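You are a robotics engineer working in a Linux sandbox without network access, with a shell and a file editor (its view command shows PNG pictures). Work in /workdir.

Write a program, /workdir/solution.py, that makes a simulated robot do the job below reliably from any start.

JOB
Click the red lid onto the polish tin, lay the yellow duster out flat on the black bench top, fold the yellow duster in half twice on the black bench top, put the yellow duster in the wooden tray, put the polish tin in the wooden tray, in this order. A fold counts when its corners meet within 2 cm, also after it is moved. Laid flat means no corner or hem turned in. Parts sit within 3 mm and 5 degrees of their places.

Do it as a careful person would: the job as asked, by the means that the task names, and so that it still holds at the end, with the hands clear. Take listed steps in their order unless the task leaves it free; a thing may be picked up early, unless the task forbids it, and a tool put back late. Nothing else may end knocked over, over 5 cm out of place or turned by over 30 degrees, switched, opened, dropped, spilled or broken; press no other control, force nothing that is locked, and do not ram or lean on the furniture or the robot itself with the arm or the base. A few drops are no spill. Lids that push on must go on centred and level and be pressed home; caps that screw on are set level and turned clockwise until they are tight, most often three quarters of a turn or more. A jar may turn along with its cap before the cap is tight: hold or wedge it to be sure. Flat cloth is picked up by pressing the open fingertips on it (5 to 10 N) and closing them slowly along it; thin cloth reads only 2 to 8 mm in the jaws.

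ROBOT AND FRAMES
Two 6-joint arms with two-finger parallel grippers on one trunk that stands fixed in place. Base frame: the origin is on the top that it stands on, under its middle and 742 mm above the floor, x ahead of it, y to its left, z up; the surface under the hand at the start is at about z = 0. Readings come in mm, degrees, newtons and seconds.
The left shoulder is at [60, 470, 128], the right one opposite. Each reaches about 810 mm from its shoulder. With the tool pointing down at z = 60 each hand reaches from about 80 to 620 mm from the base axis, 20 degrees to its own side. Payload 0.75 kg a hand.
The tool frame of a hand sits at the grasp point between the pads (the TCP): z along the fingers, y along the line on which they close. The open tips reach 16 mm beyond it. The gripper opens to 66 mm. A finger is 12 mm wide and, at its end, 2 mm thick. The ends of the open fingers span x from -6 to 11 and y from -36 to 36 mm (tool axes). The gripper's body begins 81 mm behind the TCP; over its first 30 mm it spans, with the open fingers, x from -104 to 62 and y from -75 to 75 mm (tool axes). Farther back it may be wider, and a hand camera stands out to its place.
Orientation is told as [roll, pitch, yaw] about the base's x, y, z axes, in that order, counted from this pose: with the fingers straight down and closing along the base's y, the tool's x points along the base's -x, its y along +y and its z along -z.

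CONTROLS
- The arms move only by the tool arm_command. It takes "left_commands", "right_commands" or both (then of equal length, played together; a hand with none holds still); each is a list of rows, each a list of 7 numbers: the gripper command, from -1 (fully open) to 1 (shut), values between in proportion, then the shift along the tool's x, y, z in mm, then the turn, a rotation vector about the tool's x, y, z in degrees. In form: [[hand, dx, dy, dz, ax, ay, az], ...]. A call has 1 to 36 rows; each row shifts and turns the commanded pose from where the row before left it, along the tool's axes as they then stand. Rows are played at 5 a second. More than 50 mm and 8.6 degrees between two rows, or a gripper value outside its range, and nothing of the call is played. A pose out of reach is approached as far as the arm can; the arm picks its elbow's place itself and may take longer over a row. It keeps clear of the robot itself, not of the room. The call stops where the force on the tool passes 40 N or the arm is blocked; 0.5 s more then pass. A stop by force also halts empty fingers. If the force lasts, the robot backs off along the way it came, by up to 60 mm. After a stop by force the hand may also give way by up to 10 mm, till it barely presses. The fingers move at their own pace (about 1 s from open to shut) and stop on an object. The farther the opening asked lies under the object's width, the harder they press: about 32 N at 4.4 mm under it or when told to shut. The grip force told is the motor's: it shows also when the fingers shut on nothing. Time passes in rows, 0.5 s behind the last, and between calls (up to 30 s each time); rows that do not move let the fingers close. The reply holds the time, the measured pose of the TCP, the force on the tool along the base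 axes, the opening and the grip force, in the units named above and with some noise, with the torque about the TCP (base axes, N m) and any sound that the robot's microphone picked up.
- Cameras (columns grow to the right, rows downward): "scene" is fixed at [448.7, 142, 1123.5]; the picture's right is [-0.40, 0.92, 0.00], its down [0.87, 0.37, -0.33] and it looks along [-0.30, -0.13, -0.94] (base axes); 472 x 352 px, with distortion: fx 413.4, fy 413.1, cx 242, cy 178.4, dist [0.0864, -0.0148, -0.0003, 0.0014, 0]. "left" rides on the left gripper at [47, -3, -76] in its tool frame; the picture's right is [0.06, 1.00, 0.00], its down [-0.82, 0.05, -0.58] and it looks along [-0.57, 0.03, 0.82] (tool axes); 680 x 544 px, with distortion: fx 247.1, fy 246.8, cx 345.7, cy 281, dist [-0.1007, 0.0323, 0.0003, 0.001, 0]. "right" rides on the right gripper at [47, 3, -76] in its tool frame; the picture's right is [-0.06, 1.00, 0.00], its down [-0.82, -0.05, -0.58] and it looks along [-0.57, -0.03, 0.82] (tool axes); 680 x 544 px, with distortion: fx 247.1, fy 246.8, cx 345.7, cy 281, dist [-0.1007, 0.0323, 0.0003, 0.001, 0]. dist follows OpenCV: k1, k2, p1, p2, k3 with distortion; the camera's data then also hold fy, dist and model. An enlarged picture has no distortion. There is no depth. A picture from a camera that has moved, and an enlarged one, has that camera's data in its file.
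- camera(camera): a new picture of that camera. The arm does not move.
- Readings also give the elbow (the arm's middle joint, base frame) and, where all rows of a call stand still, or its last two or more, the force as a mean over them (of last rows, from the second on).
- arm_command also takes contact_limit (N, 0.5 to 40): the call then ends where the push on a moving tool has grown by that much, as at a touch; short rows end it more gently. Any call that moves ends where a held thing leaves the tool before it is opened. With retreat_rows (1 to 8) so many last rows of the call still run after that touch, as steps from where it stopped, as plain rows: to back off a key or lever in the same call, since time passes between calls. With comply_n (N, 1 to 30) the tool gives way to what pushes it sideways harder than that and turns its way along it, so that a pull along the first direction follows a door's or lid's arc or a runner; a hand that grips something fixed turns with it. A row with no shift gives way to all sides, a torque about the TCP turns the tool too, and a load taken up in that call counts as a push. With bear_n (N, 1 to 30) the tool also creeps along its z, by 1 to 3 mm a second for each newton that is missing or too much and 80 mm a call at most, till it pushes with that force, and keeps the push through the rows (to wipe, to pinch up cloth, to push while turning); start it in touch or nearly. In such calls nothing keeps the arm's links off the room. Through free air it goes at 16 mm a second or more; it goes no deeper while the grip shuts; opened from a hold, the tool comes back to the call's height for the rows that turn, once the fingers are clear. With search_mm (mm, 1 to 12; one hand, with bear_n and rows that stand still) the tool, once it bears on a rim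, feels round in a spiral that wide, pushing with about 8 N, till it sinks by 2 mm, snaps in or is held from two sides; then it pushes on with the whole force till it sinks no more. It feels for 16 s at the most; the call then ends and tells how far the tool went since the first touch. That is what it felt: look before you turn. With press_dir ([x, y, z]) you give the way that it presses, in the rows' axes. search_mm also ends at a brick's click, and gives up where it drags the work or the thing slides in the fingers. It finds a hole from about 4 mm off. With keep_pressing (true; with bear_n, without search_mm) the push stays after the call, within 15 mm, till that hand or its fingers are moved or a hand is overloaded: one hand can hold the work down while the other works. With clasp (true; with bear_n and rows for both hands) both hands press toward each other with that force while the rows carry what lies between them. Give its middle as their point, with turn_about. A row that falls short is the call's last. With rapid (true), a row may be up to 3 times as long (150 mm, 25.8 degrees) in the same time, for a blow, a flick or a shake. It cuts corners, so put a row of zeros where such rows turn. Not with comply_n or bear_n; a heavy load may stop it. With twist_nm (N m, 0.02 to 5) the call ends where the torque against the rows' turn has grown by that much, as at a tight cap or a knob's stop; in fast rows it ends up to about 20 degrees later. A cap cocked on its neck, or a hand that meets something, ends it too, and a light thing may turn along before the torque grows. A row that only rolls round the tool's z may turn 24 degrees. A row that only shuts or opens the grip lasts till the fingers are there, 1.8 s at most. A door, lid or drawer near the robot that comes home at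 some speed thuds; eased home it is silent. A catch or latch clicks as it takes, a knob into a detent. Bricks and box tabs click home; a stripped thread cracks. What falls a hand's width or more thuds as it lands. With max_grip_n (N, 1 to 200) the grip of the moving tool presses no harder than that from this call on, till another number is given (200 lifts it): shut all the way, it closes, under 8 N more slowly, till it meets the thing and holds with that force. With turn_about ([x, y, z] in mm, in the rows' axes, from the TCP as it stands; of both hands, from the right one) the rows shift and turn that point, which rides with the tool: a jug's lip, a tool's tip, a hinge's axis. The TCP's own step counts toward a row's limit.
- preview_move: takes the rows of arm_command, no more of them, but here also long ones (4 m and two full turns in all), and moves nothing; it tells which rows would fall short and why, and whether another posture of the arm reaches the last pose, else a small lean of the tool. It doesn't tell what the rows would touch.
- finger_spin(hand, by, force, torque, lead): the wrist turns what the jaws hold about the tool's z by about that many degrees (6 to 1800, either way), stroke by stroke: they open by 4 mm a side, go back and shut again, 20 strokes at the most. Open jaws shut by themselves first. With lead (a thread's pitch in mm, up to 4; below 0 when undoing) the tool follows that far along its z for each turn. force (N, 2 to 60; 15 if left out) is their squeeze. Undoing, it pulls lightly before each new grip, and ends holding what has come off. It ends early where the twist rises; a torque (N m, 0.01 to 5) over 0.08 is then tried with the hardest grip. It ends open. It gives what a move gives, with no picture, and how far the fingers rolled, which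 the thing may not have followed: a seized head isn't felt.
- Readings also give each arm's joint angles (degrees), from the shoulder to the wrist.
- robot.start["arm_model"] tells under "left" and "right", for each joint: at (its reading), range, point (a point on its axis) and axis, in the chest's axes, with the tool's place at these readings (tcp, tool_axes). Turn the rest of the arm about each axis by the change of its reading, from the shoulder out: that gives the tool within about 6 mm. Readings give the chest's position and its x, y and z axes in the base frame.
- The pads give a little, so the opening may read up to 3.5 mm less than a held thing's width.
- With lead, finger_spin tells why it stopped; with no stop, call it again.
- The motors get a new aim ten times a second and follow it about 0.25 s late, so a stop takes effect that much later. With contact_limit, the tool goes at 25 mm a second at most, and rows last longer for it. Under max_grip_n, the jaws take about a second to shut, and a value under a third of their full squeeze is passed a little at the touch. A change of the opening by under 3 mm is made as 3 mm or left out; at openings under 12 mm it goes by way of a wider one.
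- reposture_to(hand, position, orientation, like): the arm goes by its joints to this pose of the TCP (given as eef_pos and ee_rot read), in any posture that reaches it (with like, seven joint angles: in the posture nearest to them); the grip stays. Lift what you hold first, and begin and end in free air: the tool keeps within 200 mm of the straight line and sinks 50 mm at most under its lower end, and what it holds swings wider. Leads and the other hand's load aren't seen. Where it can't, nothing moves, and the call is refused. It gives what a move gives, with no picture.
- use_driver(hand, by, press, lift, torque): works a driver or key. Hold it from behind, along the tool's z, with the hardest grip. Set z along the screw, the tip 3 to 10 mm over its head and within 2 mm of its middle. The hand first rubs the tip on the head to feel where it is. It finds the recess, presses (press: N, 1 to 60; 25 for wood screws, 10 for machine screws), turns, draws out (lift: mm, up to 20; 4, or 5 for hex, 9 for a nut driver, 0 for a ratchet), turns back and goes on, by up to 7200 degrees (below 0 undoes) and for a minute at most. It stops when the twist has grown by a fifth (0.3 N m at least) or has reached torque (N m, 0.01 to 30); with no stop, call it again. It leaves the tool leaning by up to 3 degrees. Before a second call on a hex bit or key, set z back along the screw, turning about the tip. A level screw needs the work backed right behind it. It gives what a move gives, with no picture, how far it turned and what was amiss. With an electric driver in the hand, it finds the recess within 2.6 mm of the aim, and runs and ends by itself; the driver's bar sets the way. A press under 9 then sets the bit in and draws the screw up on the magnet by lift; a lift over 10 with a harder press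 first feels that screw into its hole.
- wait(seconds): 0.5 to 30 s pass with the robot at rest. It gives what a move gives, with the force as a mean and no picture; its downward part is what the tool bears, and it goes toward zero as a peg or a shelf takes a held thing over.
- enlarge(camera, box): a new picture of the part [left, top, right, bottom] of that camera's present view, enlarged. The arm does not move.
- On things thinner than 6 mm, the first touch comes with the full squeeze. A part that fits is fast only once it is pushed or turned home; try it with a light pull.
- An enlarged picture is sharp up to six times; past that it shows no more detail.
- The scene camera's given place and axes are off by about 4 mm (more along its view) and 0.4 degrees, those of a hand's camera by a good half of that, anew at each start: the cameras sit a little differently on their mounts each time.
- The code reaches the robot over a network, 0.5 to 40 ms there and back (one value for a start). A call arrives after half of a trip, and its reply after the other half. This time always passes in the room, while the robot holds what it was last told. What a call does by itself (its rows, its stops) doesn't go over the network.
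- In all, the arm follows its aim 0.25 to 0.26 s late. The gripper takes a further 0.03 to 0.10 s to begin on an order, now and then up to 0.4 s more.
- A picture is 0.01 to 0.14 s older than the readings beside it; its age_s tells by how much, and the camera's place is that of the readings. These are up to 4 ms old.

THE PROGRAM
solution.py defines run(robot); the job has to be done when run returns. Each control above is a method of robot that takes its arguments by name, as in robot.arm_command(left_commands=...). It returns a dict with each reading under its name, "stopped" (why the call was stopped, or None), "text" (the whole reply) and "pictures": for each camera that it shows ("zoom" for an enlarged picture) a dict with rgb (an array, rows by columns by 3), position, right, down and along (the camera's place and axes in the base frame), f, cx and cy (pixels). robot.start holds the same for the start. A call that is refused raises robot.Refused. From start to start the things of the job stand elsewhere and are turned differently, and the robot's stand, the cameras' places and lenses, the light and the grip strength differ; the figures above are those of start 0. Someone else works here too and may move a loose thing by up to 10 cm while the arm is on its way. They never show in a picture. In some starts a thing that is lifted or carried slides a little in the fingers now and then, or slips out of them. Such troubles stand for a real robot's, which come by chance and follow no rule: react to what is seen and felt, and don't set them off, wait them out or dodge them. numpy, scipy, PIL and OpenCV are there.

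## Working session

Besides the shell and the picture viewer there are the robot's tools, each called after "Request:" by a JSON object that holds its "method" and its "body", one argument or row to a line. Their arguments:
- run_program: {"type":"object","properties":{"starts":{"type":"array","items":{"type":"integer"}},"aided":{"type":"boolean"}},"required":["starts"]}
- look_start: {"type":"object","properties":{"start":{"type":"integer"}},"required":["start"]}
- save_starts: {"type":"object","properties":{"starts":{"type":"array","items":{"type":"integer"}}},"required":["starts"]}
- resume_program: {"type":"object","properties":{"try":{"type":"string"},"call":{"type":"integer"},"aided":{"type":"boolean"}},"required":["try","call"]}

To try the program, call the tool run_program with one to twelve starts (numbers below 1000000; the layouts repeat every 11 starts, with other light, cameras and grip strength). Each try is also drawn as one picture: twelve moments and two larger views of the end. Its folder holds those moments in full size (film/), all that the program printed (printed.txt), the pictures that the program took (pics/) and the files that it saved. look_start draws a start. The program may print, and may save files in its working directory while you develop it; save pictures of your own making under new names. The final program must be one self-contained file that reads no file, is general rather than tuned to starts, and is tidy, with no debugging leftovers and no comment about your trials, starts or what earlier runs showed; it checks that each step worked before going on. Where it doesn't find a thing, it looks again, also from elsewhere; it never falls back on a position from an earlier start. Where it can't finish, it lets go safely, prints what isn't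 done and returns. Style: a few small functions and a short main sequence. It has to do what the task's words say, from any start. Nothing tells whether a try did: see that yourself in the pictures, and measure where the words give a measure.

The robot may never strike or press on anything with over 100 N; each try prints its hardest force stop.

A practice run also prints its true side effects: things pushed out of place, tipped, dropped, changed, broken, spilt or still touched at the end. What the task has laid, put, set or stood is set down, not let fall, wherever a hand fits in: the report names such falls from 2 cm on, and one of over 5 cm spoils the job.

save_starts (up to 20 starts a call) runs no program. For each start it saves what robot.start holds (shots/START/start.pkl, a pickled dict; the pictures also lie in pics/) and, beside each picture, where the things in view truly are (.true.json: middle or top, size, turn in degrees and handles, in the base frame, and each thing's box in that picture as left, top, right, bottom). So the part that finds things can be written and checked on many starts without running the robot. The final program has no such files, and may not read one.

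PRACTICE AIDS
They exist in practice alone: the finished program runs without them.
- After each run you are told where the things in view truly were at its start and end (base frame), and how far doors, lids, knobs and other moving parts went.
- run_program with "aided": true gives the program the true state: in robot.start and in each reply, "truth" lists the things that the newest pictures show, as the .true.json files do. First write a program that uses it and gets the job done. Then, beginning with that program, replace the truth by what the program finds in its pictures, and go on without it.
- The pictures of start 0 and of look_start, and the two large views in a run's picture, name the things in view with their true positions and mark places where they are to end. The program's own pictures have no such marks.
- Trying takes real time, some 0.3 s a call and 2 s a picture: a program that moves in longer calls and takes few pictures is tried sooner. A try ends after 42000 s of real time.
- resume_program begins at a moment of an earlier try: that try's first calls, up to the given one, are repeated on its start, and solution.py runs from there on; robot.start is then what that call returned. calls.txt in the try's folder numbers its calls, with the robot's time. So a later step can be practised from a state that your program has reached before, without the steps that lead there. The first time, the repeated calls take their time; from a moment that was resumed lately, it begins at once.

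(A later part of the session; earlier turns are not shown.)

```bash
cd /workdir; cat src/a_geometry.py src/c_rig.py
```

```text
"""Close the polish tin, lay the duster out, fold it twice and put both in the tray.

Lengths are in mm, angles in degrees and places in the base frame, with the bench top at z = 0.
A pose is a pair (point, rotation matrix) of a hand's tool.
"""
from collections import namedtuple
from itertools import count, permutations, product

import cv2
import numpy as np
from scipy.ndimage import gaussian_filter1d, maximum_filter1d
from scipy.optimize import least_squares
from scipy.spatial.transform import Rotation

HANDS = ("left", "right")
SHOULDER = {"left": np.array([60.0, 470, 128]), "right": np.array([60.0, -470, 128])}
UPPER_ARM, FOREARM, TOOL = np.array([60.0, 0, 300]), np.array([0.0, 0, 300]), 200.0
JOINT_LOW, JOINT_HIGH = (-165, -95, 36, -165, -95, -160), (165, 66, 168, 165, 118, 160)
X, Y, Z = np.eye(3)
FINGERS_DOWN = np.diag([-1.0, 1, -1])
FLANGE = np.array([[0.0, 0, 1], [0, 1, 0], [-1, 0, 0]])
TIP = 16.0  # the fingertips reach this far beyond the tool point
WIDEST = 66.0
BODY = np.array([(x, y, z) for x in (-104, -62, -20, 20, 62) for y in (-75, -38, 0, 38, 75) for z in (-81, -130)], float)


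class Trouble(Exception):
    """A step cannot be finished."""


# ---------------------------------------------------------------- geometry

def vec(*values):
    return np.array(values, float)


def norm(v):
    return np.linalg.norm(v, axis=-1)


def unit(v):
    return v / norm(v)[..., None]


def at(point, z):
    """The point's place on the bench, at height z."""
    return vec(point[0], point[1], z)


def turn(rotation_vector):
    return cv2.Rodrigues(np.radians(np.asarray(rotation_vector, float)))[0]


def turn_between(a, b):
    """Rotation vector from orientation a to b, in the axes of a."""
    return Rotation.from_matrix(a.T @ b).as_rotvec(degrees=True)


def bearing(v):
    return np.degrees(np.arctan2(v[1], v[0]))


def heading(angle):
    return turn(angle * Z) @ X


def wrap(angle):
    return (angle + 180) % 360 - 180


def aim(yaw, tilt=0.0, toward=None):
    """Fingers down with the camera looking along `yaw`, then leaned to point `toward` a bearing."""
    toward = yaw if toward is None else toward
    return turn(-tilt * heading(toward + 90)) @ turn(yaw * Z) @ FINGERS_DOWN


def outward(hand, point):
    return bearing(at(point, 0) - SHOULDER[hand])


def other(hand):
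    return "left" if hand == "right" else "right"


def forward(hand, q):
    """Tool pose for the six joint angles."""
    waist = turn(q[0] * Z)
    fore = waist @ turn((q[1] + q[2]) * Y)
    wrist = SHOULDER[hand] + waist @ turn(q[1] * Y) @ UPPER_ARM + fore @ FOREARM
    rot = fore @ turn(-90 * Y) @ turn(q[3] * X) @ turn(q[4] * Y) @ turn(q[5] * X) @ FLANGE
    return wrist + TOOL * rot[:, 2], rot


def inverse(hand, point, rot, roll=0.0):
    """Joint angles for a tool pose, in the wrist posture whose forearm roll is nearest to `roll`."""
    wrist = point - TOOL * rot[:, 2] - SHOULDER[hand]
    reach, upper, lower = norm(wrist[:2]), norm(UPPER_ARM), norm(FOREARM)
    spread = (upper ** 2 + wrist @ wrist - lower ** 2) / (2 * upper * norm(wrist))
    lean = np.arctan2(reach, wrist[2]) - np.arccos(np.clip(spread, -1, 1))
    fore = np.degrees(np.arctan2(reach - upper * np.sin(lean), wrist[2] - upper * np.cos(lean)))
    shoulder = np.degrees(lean - np.arctan2(UPPER_ARM[0], UPPER_ARM[2]))
    w = (turn(bearing(wrist) * Z) @ turn((fore - 90) * Y)).T @ rot @ FLANGE.T
    a, c = np.degrees(np.arctan2(w[1, 0], -w[2, 0])), np.degrees(np.arctan2(w[0, 1], w[0, 2]))
    b = np.degrees(np.arccos(np.clip(w[0, 0], -1, 1)))
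    if abs(wrap(a - roll)) > 90:
        a, b, c = wrap(a + 180), -b, wrap(c + 180)
    return vec(bearing(wrist), shoulder, fore - shoulder, a, b, c)


def reachable(hand, point, rot):
    q = inverse(hand, point, rot)
    return bool(np.all(q > JOINT_LOW) and np.all(q < JOINT_HIGH))


def fingertips(pose):
    return pose[0] + TIP * pose[1][:, 2]


def tipped(tip, rot):
    return tip - TIP * rot[:, 2], rot


def touching(spot, rot):
    """The pose in which the lowest part of the fingertips is at a spot."""
    lean = at(rot[:, 2], 0)
    return tipped(spot + 18 * lean + 12 * norm(lean) * Z, rot)


def backed(pose, way):
    return pose[0] - way * pose[1][:, 2], pose[1]


def raised(pose, way):
    return pose[0] + way * Z, pose[1]


def has_room(point, rot, fence=None):
    """Whether the gripper's body is clear of the leaning trunk, and in front of a plane (point, normal) if one is given."""
    body = point + BODY @ rot.T
    clear = norm(body[:, :2] + np.outer(0.24 * (body[:, 2] - 50), X[:2])).min() > 42
    return clear and (fence is None or ((body - fence[0]) @ unit(fence[1])).min() > 5)


def reaching(hand, spot, yaw, towards=(), leans=range(0, 80, 4), fence=None, tilt=np.zeros(3)):
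    """The pose that touches a spot, leaned toward one of the bearings no more than the arm needs; None if there is none."""
    for lean in leans:
        for toward in (towards or [outward(hand, spot)])[:None if lean else 1]:
            pose = touching(spot, turn(tilt) @ aim(yaw, lean, toward))
            if has_room(*pose, fence) and reachable(hand, *pose):
                return pose
    return None


# ---------------------------------------------------------------- pictures

def lens(picture):
    matrix = np.array([[picture["f"], 0, picture["cx"]], [0, picture.get("fy", picture["f"]), picture["cy"]], [0, 0, 1]])
    return matrix, np.asarray(picture.get("dist", np.zeros(5)), float)


def camera_axes(picture):
    return np.column_stack([picture["right"], picture["down"], picture["along"]])


def placed(picture, position, axes):
    return {**picture, "position": position, "right": axes[:, 0], "down": axes[:, 1], "along": axes[:, 2]}


def project(picture, points):
    """Pixels of points; those beside or behind the camera fall far outside the picture."""
    local = (np.reshape(points, (-1, 3)) - picture["position"]) @ camera_axes(picture)
    matrix, (k1, k2, p1, p2, k3) = lens(picture)
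    ahead = local[:, 2] > 0.4 * norm(local)
    x, y = (local[:, :2] / np.where(ahead, local[:, 2], 1)[:, None]).T
    r2 = x * x + y * y
    k = 1 + r2 * (k1 + r2 * (k2 + r2 * k3))
    bent = np.column_stack([x * k + 2 * p1 * x * y + p2 * (r2 + 2 * x * x), y * k + p1 * (r2 + 2 * y * y) + 2 * p2 * x * y])
    return np.where(ahead[:, None], bent * matrix.diagonal()[:2] + matrix[:2, 2], -1e4)


def rays(picture, pixels):
    pixels = np.reshape(pixels, (-1, 1, 2)).astype(float)
    flat = cv2.undistortPointsIter(pixels, *lens(picture), None, None, (3, 40, 1e-6))[:, 0]
    return unit(np.column_stack([flat, np.ones(len(flat))]) @ camera_axes(picture).T)


def on_level(picture, pixels, z=0.0):
    """Where the pixels' rays meet the level plane at height z."""
    ways = rays(picture, pixels)
    return picture["position"] + ways * ((z - picture["position"][2]) / np.minimum(ways[:, 2:], -1e-3))


class Map:
    """A square grid on the bench, into which pictures are drawn as seen from straight above."""

    def __init__(self, middle, half, step):
        self.origin, self.step = np.asarray(middle[:2]) - half, step
        self.size = int(2 * half / step)
        self.places = self.place(np.stack(np.meshgrid(range(self.size), range(self.size)), -1))

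    def place(self, cells, z=0.0):
        flat = self.origin + np.asarray(cells, float) * self.step
        return np.concatenate([flat, np.full_like(flat[..., :1], z)], -1)

    def cell(self, points):
        return (np.asarray(points)[..., :2] - self.origin) / self.step

    def draw(self, picture, *layers, z=0.0):
        pixels = project(picture, self.places + z * Z).reshape(self.size, self.size, 2).astype(np.float32)
        return [cv2.remap(layer, pixels, None, cv2.INTER_LINEAR) for layer in layers]


def blur(image, sigma):
    return cv2.GaussianBlur(np.asarray(image, np.float32), (0, 0), sigma)


def disc(radius):
    return cv2.getStructuringElement(cv2.MORPH_ELLIPSE, (2 * int(radius) + 1,) * 2)


def patches(mask, least=1):
    """The connected parts of a mask with at least so many pixels, the largest first."""
    total, labels, stats, _ = cv2.connectedComponentsWithStats(mask.astype(np.uint8))
    return [labels == i for i in sorted(range(1, total), key=lambda i: -stats[i, 4]) if stats[i, 4] >= least]


def outline(mask):
    contours = cv2.findContours(mask.astype(np.uint8), cv2.RETR_EXTERNAL, cv2.CHAIN_APPROX_NONE)[0]
    return max(contours, key=len)[:, 0].astype(float)


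def past_fingers(picture):
    """Mask of the pixels that the open fingers leave free; all of them for the scene camera."""
    height, width = picture["rgb"].shape[:2]
    if picture["camera"] == "scene":
        return np.ones((height, width), np.uint8)
    rim = [(-1.8, -1.6), (1.8, -1.6), (1.8, -0.12), (1.1, -0.1), (0.3, -0.31), (0.24, -0.08), (0.55, 0.82), (0.68, 1.3),
           (-0.68, 1.3), (-0.57, 0.82), (-0.24, -0.08), (-0.29, -0.31), (-1.15, -0.14), (-1.8, -0.15)]
    matrix = lens(picture)[0]
    return cv2.fillPoly(np.zeros((height, width), np.uint8), [np.int32(rim * matrix.diagonal()[:2] + matrix[:2, 2])], 1)


# ---------------------------------------------------------------- the robot

def row(a, b, opening):
    """The row of an arm command that leads from pose a to pose b."""
    return [round(float(v), 4) for v in (1 - 2 * opening / WIDEST, *a[1].T @ (b[0] - a[0]), *turn_between(a[1], b[1]))]


class Rig:
    """The two arms and three cameras, moved and read in true coordinates."""

    PLAY = vec(0.33, 0.46, 0.42, 0.15, 0.12, 0.25)  # how far friction keeps each joint behind its command

    def __init__(self, robot):
        self.robot, self.reading, self.calibration = robot, dict(robot.start), Calibration()
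        self.command, self.heard = {hand: self.joints(hand) for hand in HANDS}, ""
        self.opening = {hand: WIDEST if self.width(hand) > 60 else 0.0 for hand in HANDS}
        self.scene = self.tagged("scene", robot.start["pictures"].get("scene") or robot.camera(camera="scene")["pictures"]["scene"])

    def read_pose(self, hand):
        rot = Rotation.from_euler("xyz", self.reading[hand + "_ee_rot"], degrees=True).as_matrix() @ FINGERS_DOWN
        return vec(*self.reading[hand + "_eef_pos"]), rot

    def joints(self, hand):
        roll = self.reading[hand + "_joint angles"][4] * (-1 if hand == "left" else 1)
        return inverse(hand, *self.read_pose(hand), roll)

    def pose(self, hand):
        return self.calibration.true_pose(hand, self.joints(hand))

    def width(self, hand):
        return self.reading[hand + "_gripper_width"]

    def tagged(self, camera, picture):
        point, rot = (np.zeros(3), np.eye(3)) if camera == "scene" else self.read_pose(camera)
        mount = rot.T @ (picture["position"] - point), rot.T @ camera_axes(picture)
        joints = None if camera == "scene" else self.joints(camera)
        return self.calibration.correct({**picture, "camera": camera, "mount": mount, "joints": joints})

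    def look(self, camera):
        reply = self.robot.camera(camera=camera)
        self.reading.update(reply)
        picture = self.tagged(camera, reply["pictures"][camera])
        if camera == "scene":
            self.scene = picture
        return picture

    def look_at(self, middle, half):
        """The scene camera's enlarged picture of a square of the bench."""
        scene = self.calibration.correct(self.scene)
        pixels = project(scene, [middle + half * heading(angle) for angle in range(0, 360, 45)])
        size = vec(*scene["rgb"].shape[1::-1])
        low = np.clip(pixels.min(0), 0, size - 24)
        box = [int(v) for v in (*low, *np.clip(pixels.max(0), low + 24, size))]
        return self.tagged("scene", self.robot.enlarge(camera="scene", box=box)["pictures"]["zoom"])

    def play(self, tracks, rest=0, **options):
        """Send each hand along its track of (joint angles, opening), one entry a row. True if nothing stopped it."""
        rows, ends = {}, {}
        for hand, track in tracks.items():
            before, rows[hand] = self.joints(hand), []
            lag, pose = self.command[hand] - before, forward(hand, self.command[hand])
            for q, opening in track:
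                lag, before = np.clip(lag + 5 * wrap(q - before), -self.PLAY, self.PLAY), q
                last, pose = pose, forward(hand, q + lag)
                rows[hand].append(row(last, pose, opening))
            rows[hand] += [row(pose, pose, track[-1][1])] * rest
            ends[hand], self.opening[hand] = before + lag, track[-1][1]
        finished = self.send(rows, **options)
        for hand in tracks:
            lag = np.clip(wrap(ends[hand] - self.joints(hand)), -self.PLAY, self.PLAY)
            self.command[hand] = self.joints(hand) + lag * finished
        return finished

    def send(self, rows, **options):
        steps = np.concatenate(list(rows.values()))
        if norm(steps[:, 1:4]).max() > 49.5 or norm(steps[:, 4:]).max() > 8.5:
            options["rapid"] = True
        for first in range(0, len(next(iter(rows.values()))), 36):
            self.reading.update(self.robot.arm_command(**{hand + "_commands": r[first:first + 36] for hand, r in rows.items()}, **options))
            self.heard += " ".join(line for line in self.reading["text"].splitlines() if line.startswith("heard"))
            if self.reading["stopped"]:
                return False
        return True

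    def move(self, paths, pace=45.0, ease=False, rest=0, **options):
        """Move hands together in straight lines through their poses, at `pace` mm a row. A third entry sets the opening."""
        now = {hand: (*self.pose(hand), self.opening[hand]) for hand in paths}
        tracks = {hand: [(self.joints(hand), None)] for hand in paths}
        for goals in zip(*paths.values()):
            goals = {hand: (*goal, now[hand][2])[:3] for hand, goal in zip(paths, goals)}
            twist = {hand: turn_between(now[hand][1], goals[hand][1]) for hand in paths}
            length = max(max(norm(goals[hand][0] - now[hand][0]) / pace, norm(twist[hand]) / max(pace / 4, 6)) for hand in paths)
            shares = np.linspace(0, 1, int(np.ceil(length * (1.3 if ease else 1) + 1e-6)) + 1)[1:]
            for share in shares - np.sin(2 * np.pi * shares) / 10 if ease else shares:
                for hand, (point, rot, _) in now.items():
                    pose = point + share * (goals[hand][0] - point), rot @ turn(share * twist[hand])
                    tracks[hand].append((self.calibration.joints_for(hand, *pose, tracks[hand][-1][0][3]), goals[hand][2]))
            now = goals
        return self.play({hand: track[1:] for hand, track in tracks.items()}, rest, **options)

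    def swing(self, goals, pace=70.0, rest=0):
        """Move hands together to their poses by turning each joint evenly, for long ways through free air."""
        starts = {hand: self.joints(hand) for hand in goals}
        ends = {hand: self.calibration.joints_for(hand, *goal[:2]) for hand, goal in goals.items()}
        length = 1.0
        for hand in goals:
            poses = [forward(hand, q) for q in np.linspace(starts[hand], ends[hand], 9)]
            for (a, rot_a), (b, rot_b) in zip(poses, poses[1:]):
                length = max(length, 8 * norm(b - a) / pace, 32 * norm(turn_between(rot_a, rot_b)) / pace)
        shares = np.linspace(0, 1, int(np.ceil(length)) + 2)[1:]
        shares -= np.sin(2 * np.pi * shares) / 16
        return self.play({hand: [(starts[hand] + share * (ends[hand] - starts[hand]), (*goal, self.opening[hand])[2]) for share in shares]
                          for hand, goal in goals.items()}, rest)

    def settle(self, goals, within=2.0, tries=3):
        """Correct the hands' poses till they are within so many mm of their goals. True if they are."""
        for left in range(tries, -1, -1):
            off = {hand: [goal] for hand, goal in goals.items() if norm(self.pose(hand)[0] - goal[0]) > within}
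            if not off or not left:
                return not off
            self.move(off)

    def nudge(self, paths, **options):
        """Move hands by the steps between their poses, one a row: for hands that press on something and lag their command."""
        rows = {}
        for hand, path in paths.items():
            read = [forward(hand, self.calibration.joints_for(hand, *pose[:2], self.joints(hand)[3])) for pose in path]
            openings = [(*pose, self.opening[hand])[2] for pose in path[1:]]
            rows[hand], self.opening[hand] = [row(*step) for step in zip(read, read[1:], openings)], openings[-1]
        self.send(rows, **options)
        self.command.update({hand: self.joints(hand) for hand in paths})

    def grip(self, hands, opening, rows=1, **options):
        """Set the fingers' opening and stand still for so many rows."""
        self.opening.update({hand: opening for hand in hands})
        self.send({hand: [[1 - 2 * opening / WIDEST] + [0] * 6] * rows for hand in hands}, **options)

    def lift(self, hands, way=24):
        """Take hands that have been pressing straight up."""
        self.nudge({hand: [raised(self.pose(hand), z) for z in np.linspace(0, way, 4)] for hand in hands})
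```

```bash
cd /workdir; cat src/g_shape.py src/h_handle.py
```

```text
# ---------------------------------------------------------------- the duster's shape

SIDE = 314.0  # the duster's side
Edge = namedtuple("Edge", "worth a b length")  # a stretch of the outline, counter-clockwise from a to b
Corner = namedtuple("Corner", "place out tip short sharp")  # where it belongs, its way out, the outline's tip there and its state


def evened(points):
    """An outline made counter-clockwise and smooth, with a point every 2 mm."""
    points = gaussian_filter1d(points[::1 if cv2.contourArea(np.float32(points[:, :2]), True) > 0 else -1], 1.0, axis=0, mode="wrap")
    way = np.r_[0, np.cumsum(norm(np.diff(points, axis=0)))]
    return np.column_stack([np.interp(np.arange(0, way[-1], 2), way, column) for column in (points * vec(1, 1, 0)).T])


def survey(rig, z=3.0):
    """With the hands out of the way, the duster's outline."""
    park(rig, rest=2)
    rough = search(rig, lambda picture: find_duster(picture, z), "duster")
    middle, radius = cv2.minEnclosingCircle(np.float32(rough[:, :2]))
    points = find_duster(rig.look_at(at(middle, 0), radius + 35), z)
    return evened(rough if points is None or area(points) < 0.6 * area(rough) else points)


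def undisturbed(rig):
    """Whether the scene camera shows no duster where its last picture showed bare bench."""
    before = rig.scene
    bare = cv2.erode(np.uint8((before["rgb"].max(2) < 140) & ~coloured(before, *YELLOW)), disc(2)) > 0
    return (coloured(rig.look("scene"), *YELLOW) & bare).sum() < 150


def cover(points):
    """The share of the whole duster's area that an outline holds."""
    return area(points) / SIDE ** 2


def bends(points, reach):
    """How far the outline turns at each point, seen over so many mm to either side."""
    before, after = points - np.roll(points, reach // 2, 0), np.roll(points, -reach // 2, 0) - points
    return wrap(bearing(after.T) - bearing(before.T))


def kinks(points):
    """The numbers of the points at which the outline turns, and how much each looks like a corner of the duster."""
    bend = bends(points, 16)
    found = np.flatnonzero((np.abs(bend) == maximum_filter1d(np.abs(bend), 13, mode="wrap")) & (np.abs(bend) > 22))
    legs = np.minimum(*(norm(points[np.roll(found, step)] - points[found]) for step in (1, -1)))
    square = np.interp(bends(points, 40)[found], (52, 78, 95, 135), (0, 1, 1, 0))
    return found, square * np.interp(bend[found], (40, 68), (0, 1)) * np.interp(legs, (30, 80), (0.6, 1))


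def edge_along(stretch, likeness):
    """A stretch of the outline, worth the more the longer and straighter it is and the more its ends look like corners."""
    a, b = stretch[0], stretch[-1]
    length = norm(b - a)
    wave = np.abs((stretch - a) @ np.cross(unit(b - a), Z)).max()
    if length > SIDE + 14:
        a, b = (a, a + (b - a) * 280 / length) if likeness[0] > likeness[1] else (b + (a - b) * 280 / length, b)
        likeness, length = [0.5 * max(likeness), 0], 280
    whole = min(likeness) > 0.4 and length > SIDE - 30
    worth = length / SIDE * (0.2 + sum(likeness)) * (0.15 + np.exp(-(wave / (8 + 0.04 * length)) ** 2))
    return Edge(worth, a, b, min(length + 10, SIDE - 3) if whole else length)


def edges(points):
    """The stretches between kinks of the outline that two hands can take."""
    found, likeness = kinks(points)
    stretches = {(i, j): np.roll(points, -found[i], 0)[:(found[j] - found[i]) % len(points) + 1] for i, j in permutations(range(len(found)), 2)}
    return [edge_along(stretch, likeness[list(ends)]) for ends, stretch in stretches.items()
            if norm(stretch[-1] - stretch[0]) > max(135, 1.5 * len(stretch))]


def frame(points):
    """The corners of the smallest rectangle round an outline."""
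    return np.column_stack([cv2.boxPoints(cv2.minAreaRect(np.float32(points[:, :2]))), np.zeros(4)])


def corners(points):
    """The four points of a roughly rectangular outline that reach farthest into the corners of its frame."""
    box = frame(points)
    ways = unit(box - np.roll(box, 1, 0)) + unit(box - np.roll(box, -1, 0))
    return points[(points @ ways.T).argmax(0)]


def by_hand(rig, quad):
    """The corners of a rectangle in pairs, by the hand on whose side they lie."""
    return dict(zip((rig.far, rig.near), np.split(quad[np.argsort(quad[:, 1] * side(rig.near))], 2)))


def sides(quad):
    return norm(quad - np.roll(quad, 1, 0))


def squared(points):
    """The points at which the straightened sides of a roughly rectangular outline meet."""
    quad, lines = corners(points), []
    for a, b in zip(quad, np.roll(quad, 1, 0)):
        along, aside = (points - a) @ (b - a) / norm(b - a) ** 2, (points - a) @ np.cross(unit(b - a), Z)
        dx, dy, x, y = cv2.fitLine(np.float32(points[(abs(along - 0.5) < 0.36) & (abs(aside) < 50), :2]), cv2.DIST_HUBER, 0, 0.01, 0.01)[:, 0]
        lines.append(np.cross(vec(x, y, 1), vec(x + dx, y + dy, 1)))
    meetings = np.cross(lines, np.roll(lines, 1, 0))
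    return meetings / meetings[:, 2:] - Z


def whole_square(points):
    """The corners of the whole duster, laid over a nearly flat outline. The tip of one that is turned in is not sharp."""
    quad, bend, found = squared(points), bends(points, 20), []
    angle = np.degrees(np.angle((((quad - quad.mean(0)) @ [1, 1j, 0]) ** 4).sum())) / 4
    for out in map(heading, angle + np.arange(0, 360, 90)):
        place = quad.mean(0) + SIDE / np.sqrt(2) * out
        k = (points @ out - 100 * (np.abs((points - place) @ np.cross(out, Z)) > 16)).argmax()
        found.append(Corner(place, out, points[k], (place - points[k]) @ out, bend[k] > 56))
    return found


def flaw(corner):
    return max(corner.short, 0) + 10 * (not corner.sharp)


def flawed_sides(points):
    """The sides of a nearly flat duster, worth the more the worse their corners lie: held corners come to the front, where they can be mended."""
    square = whole_square(points)
    return [Edge(0.5 + sum(np.interp([flaw(a), flaw(b)], (8, 22), (0, 1))), a.place, b.place, SIDE - 3) for a, b in zip(square, square[1:] + square[:1])]


def is_flat(points, slack=0):
    """Whether the outline is the whole square, with no corner or hem missing."""
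    return cover(points) > 0.97 - slack / 500 and sides(corners(points)).min() > SIDE - 15 - slack and max(map(flaw, whole_square(points))) < 13 + slack


def is_folded(points, length, width, slack=0):
    """Whether the outline fills a rectangle no larger than well met corners make it."""
    excess = np.sort(sides(frame(points))[:2]) - (width, length)
    return np.abs(excess).max() < 14 + slack and excess.sum() < 16.5 + slack and area(points) > (0.9 - slack / 200) * length * width


# ---------------------------------------------------------------- handling the duster

FRONT = 394.0  # no fingertip presses farther ahead than this
BACK, LANE = 76.0, 26.0  # the duster is laid out ahead of x = BACK, from LANE beside the trunk's middle outward
FOOT = 192.0, 342.0  # no fingertip slides behind this x and beyond this y, where the arms stand
OVERHANG, ROCK = 80.0, 3.0  # how far held corners are let down beyond the bench's front; how far a pressing hand is rolled
EMPTY, FOUR_LAYERS = 0.7, (2.85, 5.6)  # what jaws read without cloth; they read less with two layers, more where a wad props them open
# All jaws must read more than `thinnest`, and those of the near hand lie within `layers`. The fingers press till they are `gap` apart.
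Pinch = namedtuple("Pinch", "opening force slant thinnest layers gap", defaults=[0, EMPTY, (0, np.inf), 0])
Plan = namedtuple("Plan", "pinch up down away")  # a hand's poses
# An edge or crease, known by its middle and the way it faces, is lifted, turned by `twist` and laid down along that way.
# So much cloth is `hanging` from it; that first meets the bench at `touch` and is drawn on by `drag`; the hands `tilt` back.
# Beyond the bench's front it can `dip` below the top, so that its hems are combed straight as they are drawn up over it.
Drape = namedtuple("Drape", "middle facing twist touch hanging drag tilt dip", defaults=[0, 0])


def pinch_spot(points, target, closing, opening, margin):
    """The spot nearest to a target at which both open fingertips are on the cloth; None if there is none near."""
    grid = Map(target, 90, 1)
    cloth = cv2.fillPoly(np.zeros((grid.size,) * 2, np.uint8), [np.int32(grid.cell(points).round())], 1)
    room = cv2.distanceTransform(cloth * (grid.places[..., 0] < FRONT + margin), cv2.DIST_L2, 3)
    free = np.ones(room.shape, bool)
    for offset in [a * heading(closing) + b * heading(closing + 90) for a in (-opening / 2 - 2, opening / 2 + 2) for b in (-6, 6)]:
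        free &= cv2.warpAffine(room, np.column_stack([np.eye(2), -offset[:2]]), room.shape) > margin
    spots = grid.places[free]
    return at(spots[norm(spots - target).argmin()], target[2]) if len(spots) and norm(spots - target).min() < 55 else None


def holds_cloth(rig, hand):
    return rig.width(hand) > EMPTY


def hover(rig, poses, opening, within=2.5):
    """Bring the opened fingers to just above their poses."""
    above = {hand: backed(pose, 90) for hand, pose in poses.items()}
    rig.swing({hand: (point - 25 * heading(outward(hand, point)) * (not reachable(hand, point, rot)), rot, opening) for hand, (point, rot) in above.items()})
    rig.move({hand: [backed(pose, 40), raised(pose, 12)] for hand, pose in poses.items()}, pace=20, ease=True)
    rig.settle({hand: raised(pose, 11) for hand, pose in poses.items()}, within)


def pressing(rig, hands, force, slant=0):
    """The options of a call in which hands that lean alike press downward."""
    down = turn(slant * Y) @ -np.mean([rig.read_pose(hand)[1][2] for hand in hands], 0)
    return {"bear_n": force, "press_dir": down.tolist()}


def rock(rig, angles, press):
    """Roll pressing hands about the middle of their fingertips, so that one tip bears more. The heights of those middles."""
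    paths = {}
    for hand, angle in angles.items():
        pose = rig.pose(hand)
        paths[hand] = [pose] + [tipped(fingertips(pose), turn(angle * unit(np.cross(pose[1][:, 1], Z))) @ pose[1])] * 2
    rig.nudge(paths, keep_pressing=True, **press)
    return vec(*(fingertips(rig.pose(hand))[2] for hand in angles))


def slide_fingers(rig, draws, before, after, press):
    """Change the opening of pressing fingers, while each hand is drawn along so that one of its fingertips stays where it is."""
    steps = ((0, 0), (0.25, 0), (0.45, 0.2), (0.65, 0.4), (0.85, 0.6), (1, 1), (1, 1))
    rig.nudge({hand: [(point + way * draw * (before - after) / 2, rot, before + share * (after - before)) for way, share in steps]
               for hand, draw in draws.items() for point, rot in [rig.pose(hand)]}, **press)


def press_and_shut(rig, draws, pinch):
    """Press the open fingers down, rock them to feel at which roll both tips bear alike, and shut them."""
    press = pressing(rig, draws, pinch.force, pinch.slant)
    rig.grip(draws, pinch.opening, 5, keep_pressing=True, **press)
    one, another = (rock(rig, dict.fromkeys(draws, angle), press) for angle in (ROCK, -2 * ROCK))
    rock(rig, dict(zip(draws, ROCK - np.clip(np.degrees((one - another) / (pinch.opening + 2)), -ROCK, ROCK))), press)
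    slide_fingers(rig, draws, pinch.opening, pinch.gap, press)
    if pinch.force > 15:
        rig.grip(draws, pinch.gap, 6, **{**press, "bear_n": 4})


def shut_higher(rig, hands, gap):
    """Raise the fingertips off the cloth that lies flat, and shut them on what stands up between them."""
    rig.move({hand: [(*pose, gap), (*raised(pose, 7), gap), (*raised(pose, 7), 0.0)] for hand in hands for pose in [rig.pose(hand)]}, pace=4, rest=3)


def pinch_up(rig, poses, pinch, middle=None):
    """From just above, pinch the cloth and lift it a little. True if the hands hold it well; else it is put back and smoothed out.

    So as not to drag the cloth, a fingertip that is nearer to its middle is kept still: the hand moves inward as the fingers shut.
    """
    rig.move({hand: [raised(pose, 3)] for hand, pose in poses.items()}, pace=8)
    middle = np.mean([point for point, _ in poses.values()], 0) if middle is None else middle
    draws = {hand: np.clip((middle - point) @ rot[:, 1] / (0.7 * norm(middle - point) + 1), -1, 1) * rot[:, 1] for hand, (point, rot) in poses.items()}
    alike = np.ptp([rot[2] for _, rot in poses.values()], axis=0).max() < 0.3
    for group in [draws] if alike else [{hand: draw} for hand, draw in draws.items()]:
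        press_and_shut(rig, group, pinch)
    if pinch.gap:
        shut_higher(rig, poses, pinch.gap)
    if propped := [hand for hand in poses if rig.width(hand) > pinch.layers[1]]:
        shut_higher(rig, propped, max(map(rig.width, propped)) + 6)
    rig.lift(poses)
    if min(map(rig.width, poses)) > pinch.thinnest and pinch.layers[0] < rig.width(rig.near) < pinch.layers[1]:
        return True
    rig.move({hand: [(at(rig.pose(hand)[0], point[2] + 4), rot)] for hand, (point, rot) in poses.items()}, pace=8)
    slide_fingers(rig, draws, 0, pinch.opening, pressing(rig, poses, 2))
    rig.lift(poses)
    return False


def follow(rig, paths, pace, rest=0):
    """Move through the poses; where the cloth leaves a hand on the way, go on to the last of them."""
    if not rig.move(paths, pace, rest=rest):
        rig.move({hand: path[-1:] for hand, path in paths.items()}, pace, rest=rest)


def trail(rig, hand, start, end):
    """Hang the held duster from one place, draw it down along the bench to another and let go."""
    point, rot = rig.pose(hand)
    up = [at(point, 130), *np.linspace(at(point, 200), start, 5)[1:]]
    tips = [*up, *np.linspace(start, at(end, 18), 9)[1:]]
    roll = wrap(bearing(-rot[:, 0]) - outward(hand, point))
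    poses = [reaching(hand, tip, outward(hand, tip) + roll * 0.6 ** k) for k, tip in enumerate(tips)]
    if rig.move({hand: [pose for pose in poses[:len(up)] if pose]}, pace=40, rest=5) and holds_cloth(rig, hand):
        rig.move({hand: [pose for pose in poses[len(up):] if pose]}, pace=30)
    rig.grip([hand], 50)
    rig.move({hand: [backed(rig.pose(hand), 70)]}, pace=25)


def stations(drape):
    """On the way up and down: the edge's middle, its twist, how steeply the cloth hangs from it and the hands' share of the tilt."""
    way, length = turn(drape.twist * Z) @ drape.facing, drape.hanging
    top, end = drape.touch - 15 * way, length + drape.drag
    up = [(at(drape.middle + share * (top - drape.middle), height * (length + 24)), share * drape.twist, slope, 0)
          for share, height, slope in ((0, 0.25, 0), (0.1, 0.6, 60), (0.3, 0.9, 90), (0.55, 1, 90), (0.8, 1, 90), (1, 1, 90))]
    if drape.dip:
        falls = [(-15, length - drape.dip, 90, 0), (95, length - drape.dip, 60, 0.4)]
    else:
        falls = [(22, length - 12, 90, 0.2), (22 + 0.35 * length, 0.8 * length, 75, 0.4)]
    if length < SIDE and drape.drag < 100:
        falls += [(0.86 * length, 0.44 * length, 50, 0.8), (length + 5, 22, 20, 1), (length + 25, 12, 0, 1), (end, 12, 0, 1)]
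    else:
        falls += [(0.72 * end, 0.44 * length, 50, 0.8), (end - 22, 30, 20, 1), (end, 13, 0, 1)]
    down = [(at(drape.touch + ahead * way, z), drape.twist, slope, tilt) for ahead, z, slope, tilt in falls]
    return up, down


def plan_hand(hand, drape, spot, closing, yaw, opening, stretch, lean=0):
    """The poses in which a hand pinches, rises, lays down and leaves; None if it cannot."""
    line = np.cross(drape.facing, Z)
    line *= np.sign(line @ (spot - drape.middle))
    gather = 0.375 * opening * np.abs(np.array([line, drape.facing]) @ heading(closing))
    aside, behind = (spot - drape.middle) @ line - gather[0] + stretch, gather[1] - (spot - drape.middle) @ drape.facing
    up, down = stations(drape)
    away = [(down[-1][0] + turn(drape.twist * Z) @ (ahead * gather[1] / (0.375 * opening) * drape.facing) + z * Z, drape.twist, 0, tilt)
            for ahead, z, tilt in ((11, 0, 0.6), (23, 0, 0.2), (30, 18, 0), (30, 75, 0))]
    poses = [reaching(hand, spot, yaw, (yaw, yaw + 180), range(lean, 48, 2), (drape.middle + gather[0] * line, line))]
    for middle, twist, slope, tilt in up + down + away:
        if poses[-1] is None:
            break
        out, way = (turn(twist * Z) @ v for v in (line, drape.facing))
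        tip = middle + aside * out - behind * (np.cos(np.radians(slope)) * way + np.sin(np.radians(slope)) * Z)
        towards = [bearing(-out), *(outward(hand, tip) + vec(0, -35, 35)), bearing(-tip)]
        poses.append(first(reaching(hand, tip, yaw + twist + slack, towards, range(lean, 64, 4), (middle, out), tilt * drape.tilt * np.cross(Z, way))
                           for slack in (0, -20, 20)))
    if poses[-1] is None or np.abs(np.diff([inverse(hand, *pose) for pose in poses], axis=0)).max() > 90:
        return None
    return Plan(poses[0], poses[1:1 + len(up)], poses[1 + len(up):-4], [(*pose, width) for pose, width in zip(poses[-4:], (30, 60, 60, 60))])


def yaws_for(hand, spot, closing):
    """Both ways of closing the fingers along a bearing, the easier first."""
    return sorted((closing + 90, closing - 90), key=lambda yaw: abs(wrap(yaw - outward(hand, spot))))


def first(options, shunned=lambda option: False):
    """The first option that is there, a shunned one only if there is no other."""
    spare = None
    for option in filter(None, options):
        if not shunned(option):
            return option
        spare = spare or option
    return spare


def lay_down(rig, plans):
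    """Lift the pinched cloth, let it hang, lay it down and leave it."""
    follow(rig, {hand: plan.up for hand, plan in plans.items()}, 35, rest=3)
    follow(rig, {hand: plan.down for hand, plan in plans.items()}, 24)
    rig.move({hand: plan.away for hand, plan in plans.items()}, pace=16)


def lift_and_lay(rig, plans, pinch, middle=None):
    """Pinch the cloth with both hands and lay it down as planned. True if both held."""
    poses = {hand: plans[hand].pinch for hand in HANDS}
    hover(rig, poses, pinch.opening, 1.5)
    held = undisturbed(rig) and pinch_up(rig, poses, pinch, middle)
    if held:
        lay_down(rig, plans)
    return held
```

```bash
cd /workdir; cat src/i_flatten.py
```

```text
# ---------------------------------------------------------------- laying the duster out

PATIENCE = 1400.0  # after so many seconds the duster is not laid out any more
LEANS = sorted(range(-48, 49, 6), key=abs)
Pull = namedtuple("Pull", "pose way")  # shut fingers press in a pose and are drawn along a way


def fetch(rig, points, height):
    """Grab the heap where it is nearest to the free bench and draw it out there. Where the hand has left it."""
    hand, s = rig.near, side(rig.near)
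    inner = min(20, 0.2 * np.sqrt(area(points)))
    spots = [spot for spot in Map(points.mean(0), 200, 5).places.reshape(-1, 3) if depth(points, spot) > inner]
    spot = min(spots, key=lambda spot: abs(spot[0] - 230) + 0.3 * abs(spot[1] - 200 * s) + 5 * max(0, 150 - norm(spot + 25 * X)))
    yaw, toward = (0, -140 * s) if spot[0] < 30 else (outward(hand, spot),) * 2
    pose = first(pose for lean in range(24, 60, 4) for pose in [tipped(at(spot, height), aim(yaw, lean, toward))] if reachable(hand, *pose))
    if pose is None:
        raise Trouble("the duster is out of reach")
    porch = vec(np.clip(spot[0], 80, 400), 230 * s, 220), aim(bearing(-pose[1][:, 0]))
    rig.swing({hand: porch})
    rig.move({hand: [backed(pose, 130)]})
    if undisturbed(rig):
        rig.move({hand: [pose]}, pace=25)
        rig.grip([hand], 0)
    rig.move({hand: [backed(pose, 130), raised(porch, 110)]}, pace=35)
    if rig.opening[hand] == 0 and holds_cloth(rig, hand):
        trail(rig, hand, vec(240, 400 * s, 380), vec(240, 10 * s, 0))
    return vec(240, 10 * s, 0)


def draw_out(rig, points, held, pinch, skip):
    """Hang the duster from a corner, or else from the tip farthest from where it was last held. Where the hand has left it."""
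    hand, s = rig.near, side(rig.near)
    found, likeness = kinks(points)
    worth = norm(points[found] - held) * (0.3 + likeness) * (bends(points, 16)[found] > 0)
    poses = (reaching(hand, spot, yaw, (yaw, yaw + 180), range(0, 48, 2))
             for tip in points[found[np.roll(np.argsort(-worth), -skip)]]
             for closing in bearing(points[norm(points - tip) < 45].mean(0) - tip) + vec(0, 45, -45)
             for spot in [pinch_spot(points, tip, closing, pinch.opening, 2)] if spot is not None
             for yaw in yaws_for(hand, spot, closing)[:1])
    pose = first(poses)
    if pose is None:
        return fetch(rig, points, 6)
    hover(rig, {hand: pose}, pinch.opening)
    if not pinch_up(rig, {hand: pose}, pinch):
        return held
    trail(rig, hand, vec(135, -10 * s, 425), vec(360, 410 * s, 0))
    return vec(360, 410 * s, 0)


def sheet_drape(rig, edge, way, overhang):
    """How the duster is lifted by an edge and laid down along a way.

    Backward its tail is drawn up over the bench's front. Forward the held corners may be let go beyond it, where they hang out.
    """
    outside = unit(np.cross(edge.b - edge.a, Z))
    head, drag = (BACK, 70) if way[0] < 0 else (BACK + SIDE + overhang, 24 + overhang)
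    touch = vec(head, (LANE + edge.length / 2) * side(rig.near), 0) - (SIDE + drag) * way
    return Drape((edge.a + edge.b) / 2, outside, wrap(bearing(way) - bearing(outside)), touch, SIDE, drag)


def choices(rig, points, laid, repeats):
    """Each edge with each way of laying it down and their worth, the best first.

    A short edge that was held last is seldom a hem, and a turned-in hem stays in as long as it runs along the way.
    Only a duster that is nearly open keeps enough weight on the bench to hang over its front.
    """
    found, nearly = [], cover(points) > 0.78
    for edge in flawed_sides(points) if cover(points) > 0.97 else edges(points):
        for way, weight in ((-X, 0.3 if nearly else 1.0), (X, 1.0)):
            drape = sheet_drape(rig, edge, way, OVERHANG * nearly)
            weight *= np.interp(edge.length, (270, 300), (0.35, 0.8)) if drape.facing @ laid > 0.85 else 1
            weight *= 0.75 ** repeats if abs(drape.twist) < 45 else 1
            found += [(edge.worth * weight, edge, drape)] * int(abs(drape.twist) < 125)
    return sorted(found, key=lambda choice: -choice[0])


def awkward(plan):
    """Whether a hand would have to pinch leaning at the back of the bench, where its hold is least sure."""
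    point, rot = plan.pinch
    return point[0] < 155 and rot[2, 2] > -0.945


def plan_sheet(rig, points, edge, drape, opening, margin):
    """The plans of both hands, which close along the corners' diagonals where they can; None if that is out of reach."""
    ends = sorted((edge.a, edge.b), key=lambda end: side(rig.near) * (turn(drape.twist * Z) @ end)[1])
    plans = {}
    for hand, end in zip((rig.far, rig.near), ends):
        options = (plan_hand(hand, drape, spot, closing, yaw, opening, 1 + (edge.length - norm(edge.b - edge.a)) / 2)
                   for slant in (45, 65, 90, -45, 0)
                   for closing in [bearing(drape.facing) + slant * np.sign(np.cross(drape.facing, end - drape.middle)[2])]
                   for spot in [pinch_spot(points, points[norm(points - end).argmin()], closing, opening, margin)] if spot is not None
                   for yaw in yaws_for(hand, spot, closing))
        plans[hand] = first(options, awkward)
        if plans[hand] is None:
            return None
    return plans, drape


def slidable(start, end):
    """Whether a fingertip can be pressed down at one spot and slid to another."""
    return start[0] < FRONT and not any(x < FOOT[0] and abs(y) > FOOT[1] for x, y, _ in np.linspace(start, end, 20))


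def pull_in(hand, poses, way, fence):
    """The pull along a way from the first of the poses that leaves the hand room for it."""
    return first(Pull((point, rot), way) for point, rot in poses
                 if all(has_room(p, rot, fence) and reachable(hand, p, rot) for p in (point, point + way, point - 60 * rot[:, 2])))


def pull(hand, points, tip, way, fence):
    """The pull in which the shut fingers draw a tip of the outline along a way; None if they cannot."""
    spot = tip + 10 * unit(points[norm(points - tip) < 16].mean(0) - tip)
    poses = (touching(spot, aim(yaw, lean)) for lean in LEANS for yaw in outward(hand, spot + way) + vec(0, 45, -45, 90, -90))
    return pull_in(hand, poses, way, fence) if slidable(spot, spot + way) else None


def corner_pull(hand, points, corner, fence):
    """The pull that draws a wrinkled corner out to its place."""
    if corner.sharp and norm(corner.place - corner.tip) < 55:
        return pull(hand, points, corner.tip, corner.place - corner.tip + 8 * corner.out, fence)
    return None


def corner_stroke(hand, points, corner, fence):
    """The pull in which one fingertip holds the cloth down while the other irons a curled corner outward.

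    This is for the front corners: those at the back are mostly turned under, and would only be creased.
    """
    spot, roll = corner.place - max(57, 2 * corner.short + 14) * corner.out, turn(ROCK / 2 * np.cross(corner.out, Z))
    poses = (touching(spot, roll @ aim(yaw, lean)) for lean in LEANS for yaw in yaws_for(hand, spot, bearing(corner.out)))
    return pull_in(hand, poses, WIDEST / 2 * corner.out, fence) if corner.out[0] > 0.3 and corner.short < 40 and corner.place[0] < FRONT + 12 else None


def mendings(points, mend, least):
    """For each hand, what mends the worst corner on its side that has at least such a flaw."""
    square, found = whole_square(points), {}
    middle = np.mean([corner.place for corner in square], 0)
    for corner in sorted(square, key=flaw):
        hand = "left" if corner.out[1] > 0 else "right"
        if flaw(corner) > least and (option := mend(hand, points, corner, (middle, side(hand) * Y))):
            found[hand] = option
    return found


def tail_pulls(rig, points):
    """The pulls on the rear corners that bring the duster back from over the bench's front, and square to it."""
    tips = {hand: points[(points @ (side(hand) * Y - X)).argmax()] for hand in HANDS}
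    span, middle, s = tips["left"] - tips["right"], sum(tips.values()) / 2, side(rig.near)
    spread = 3 + (norm(span) - span[1]) / 2
    inward = -s * max(0, s * tips[rig.near][1] + spread + 8 - FOOT[1])
    found = {hand: pull(hand, points, tip, vec(BACK - 10 - tip[0], inward + spread * side(hand), 0), (middle, side(hand) * Y)) for hand, tip in tips.items()}
    if span[1] < 170 or abs(span[0]) > 0.45 * span[1] or not all(found.values()):
        tips = {rig.near: points[points[:, 0].argmin()]}
        found = {hand: pull(hand, points, tip, vec(max(BACK - 10 - tip[0], -110), 0, 0), None) for hand, tip in tips.items()}
    return found if all(found.values()) and max(tip[0] for tip in tips.values()) > BACK + 6 else {}


def press_on(rig, pulls):
    """Set the shut fingers on the duster where their pulls begin. True if it still lay there."""
    hover(rig, {hand: pose for hand, (pose, _) in pulls.items()}, 0.0, 1.5)
    there = undisturbed(rig)
    if there:
        rig.move({hand: [raised(pose, 2)] for hand, (pose, _) in pulls.items()}, pace=8)
    return there


def tug(rig, pulls):
    """Press the shut fingers on the duster and draw them along the bench."""
    if press_on(rig, pulls):
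        shares = np.r_[0, 0, 0, np.linspace(0, 1, 4 + int(max(norm(way) for _, way in pulls.values()) / 12)), 1]
        rig.nudge({hand: [(point + share * way, rot) for share in shares] for hand, ((point, rot), way) in pulls.items()}, **pressing(rig, pulls, 4))
    rig.lift(pulls, 60)


def iron(rig, pulls):
    """Press the shut fingers on the duster and spread them, so that the outer one of each hand sweeps along its way."""
    if press_on(rig, pulls):
        press = pressing(rig, pulls, 4)
        rig.grip(pulls, 0, 5, keep_pressing=True, **press)
        for before, after in ((0, WIDEST / 2), (WIDEST / 2, WIDEST)):
            slide_fingers(rig, {hand: -unit(way) for hand, (_, way) in pulls.items()}, before, after, {**press, "keep_pressing": True})
    rig.lift(pulls, 60)


def bring_over(rig, points):
    """Pinch the duster where it lies on the tray's side, and draw it out on the free bench."""
    hand, s = rig.far, side(rig.near)
    spots = Map(points.mean(0), 80, 8).places.reshape(-1, 3)
    spot = max(spots, key=lambda spot: depth(points, spot))
    pose = reaching(hand, at(spot, FLOOR), outward(hand, spot))
    if pose is None:
        raise Trouble("the duster is out of reach")
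    hover(rig, {hand: raised(pose, 30)}, 56, 6)
    if undisturbed(rig) and pinch_up(rig, {hand: pose}, Pinch(56, 12)):
        trail(rig, hand, vec(260, -30 * s, 340), vec(260, 170 * s, 0))


def touch_up(rig, points, done):
    """Do on the bench what the duster needs before it is judged, and note it among what is `done` since it was lifted. True if there was something."""
    if done.count("tail") < 1 + (cover(points) > 0.7) and points[:, 0].max() > FRONT + 7 and (pulls := tail_pulls(rig, points)):
        tug(rig, pulls)
        done.append("tail")
        return True
    square = whole_square(points) if cover(points) > 0.9 else []
    mendable = all(corner.sharp or corner.out[0] > 0 for corner in square)
    for name, mend, least, act in (("ears", corner_stroke, 20, iron), ("wrinkles", corner_pull, 10, tug),
                                   ("curls", corner_stroke, 11, iron), ("last wrinkles", corner_pull, 12, tug)):
        if square and name not in done and (mendable or act is iron) and (pulls := mendings(points, mend, least)):
            act(rig, pulls)
            done.append(name)
            return True
    return False


def lay_out(rig, lifts):
    """Hang the duster, which has had so many lifts, from ever better tips and edges till it lies flat. Its outline."""
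    held, laid, drawn, misses, repeats, done = np.zeros(3), np.zeros(3), False, 0, 0, []
    for number in count(lifts):
        points = survey(rig)
        if number and touch_up(rig, points, done):
            continue
        done = []
        if number and is_flat(points, np.interp(number, (35, 65), (0, 8))):
            return points
        if rig.reading["time_s"] > PATIENCE:
            raise Trouble("the time for laying the duster out is up")
        if points[:, 1].mean() * side(rig.far) > 60:
            bring_over(rig, points)
            continue
        if not 60 < points[:, 0].mean() < 400:
            held, laid, drawn = fetch(rig, survey(rig, 20), 15 - 4 * (number % 3)), np.zeros(3), False
            continue
        pinch = Pinch(48 + 3 * (misses % 4), 11 + 2 * (misses % 3), thinnest=EMPTY if misses else 1.65)
        least = 0.03 if drawn or cover(points) > 0.6 else 0.3 if cover(points) > 0.33 else np.inf
        plans = (plan_sheet(rig, points, edge, drape, pinch.opening, 5 + 2 * (misses % 4))
                 for worth, edge, drape in choices(rig, points, laid, repeats)[misses // 3:][:8] if worth > least)
        found = first(plans, lambda option: misses and any(map(awkward, option[0].values())))
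        if found is None:
            before, held = held, draw_out(rig, points, held, pinch, misses // 2)
            laid, drawn, misses, repeats = np.zeros(3), held is not before, (misses + 1) * (held is before), 0
        elif lift_and_lay(rig, found[0], pinch):
            laid = turn(found[1].twist * Z) @ found[1].facing
            held, drawn, misses, repeats = found[1].touch + SIDE * laid, False, 0, (repeats + 1) * (abs(found[1].twist) < 45)
        else:
            misses += 1
```

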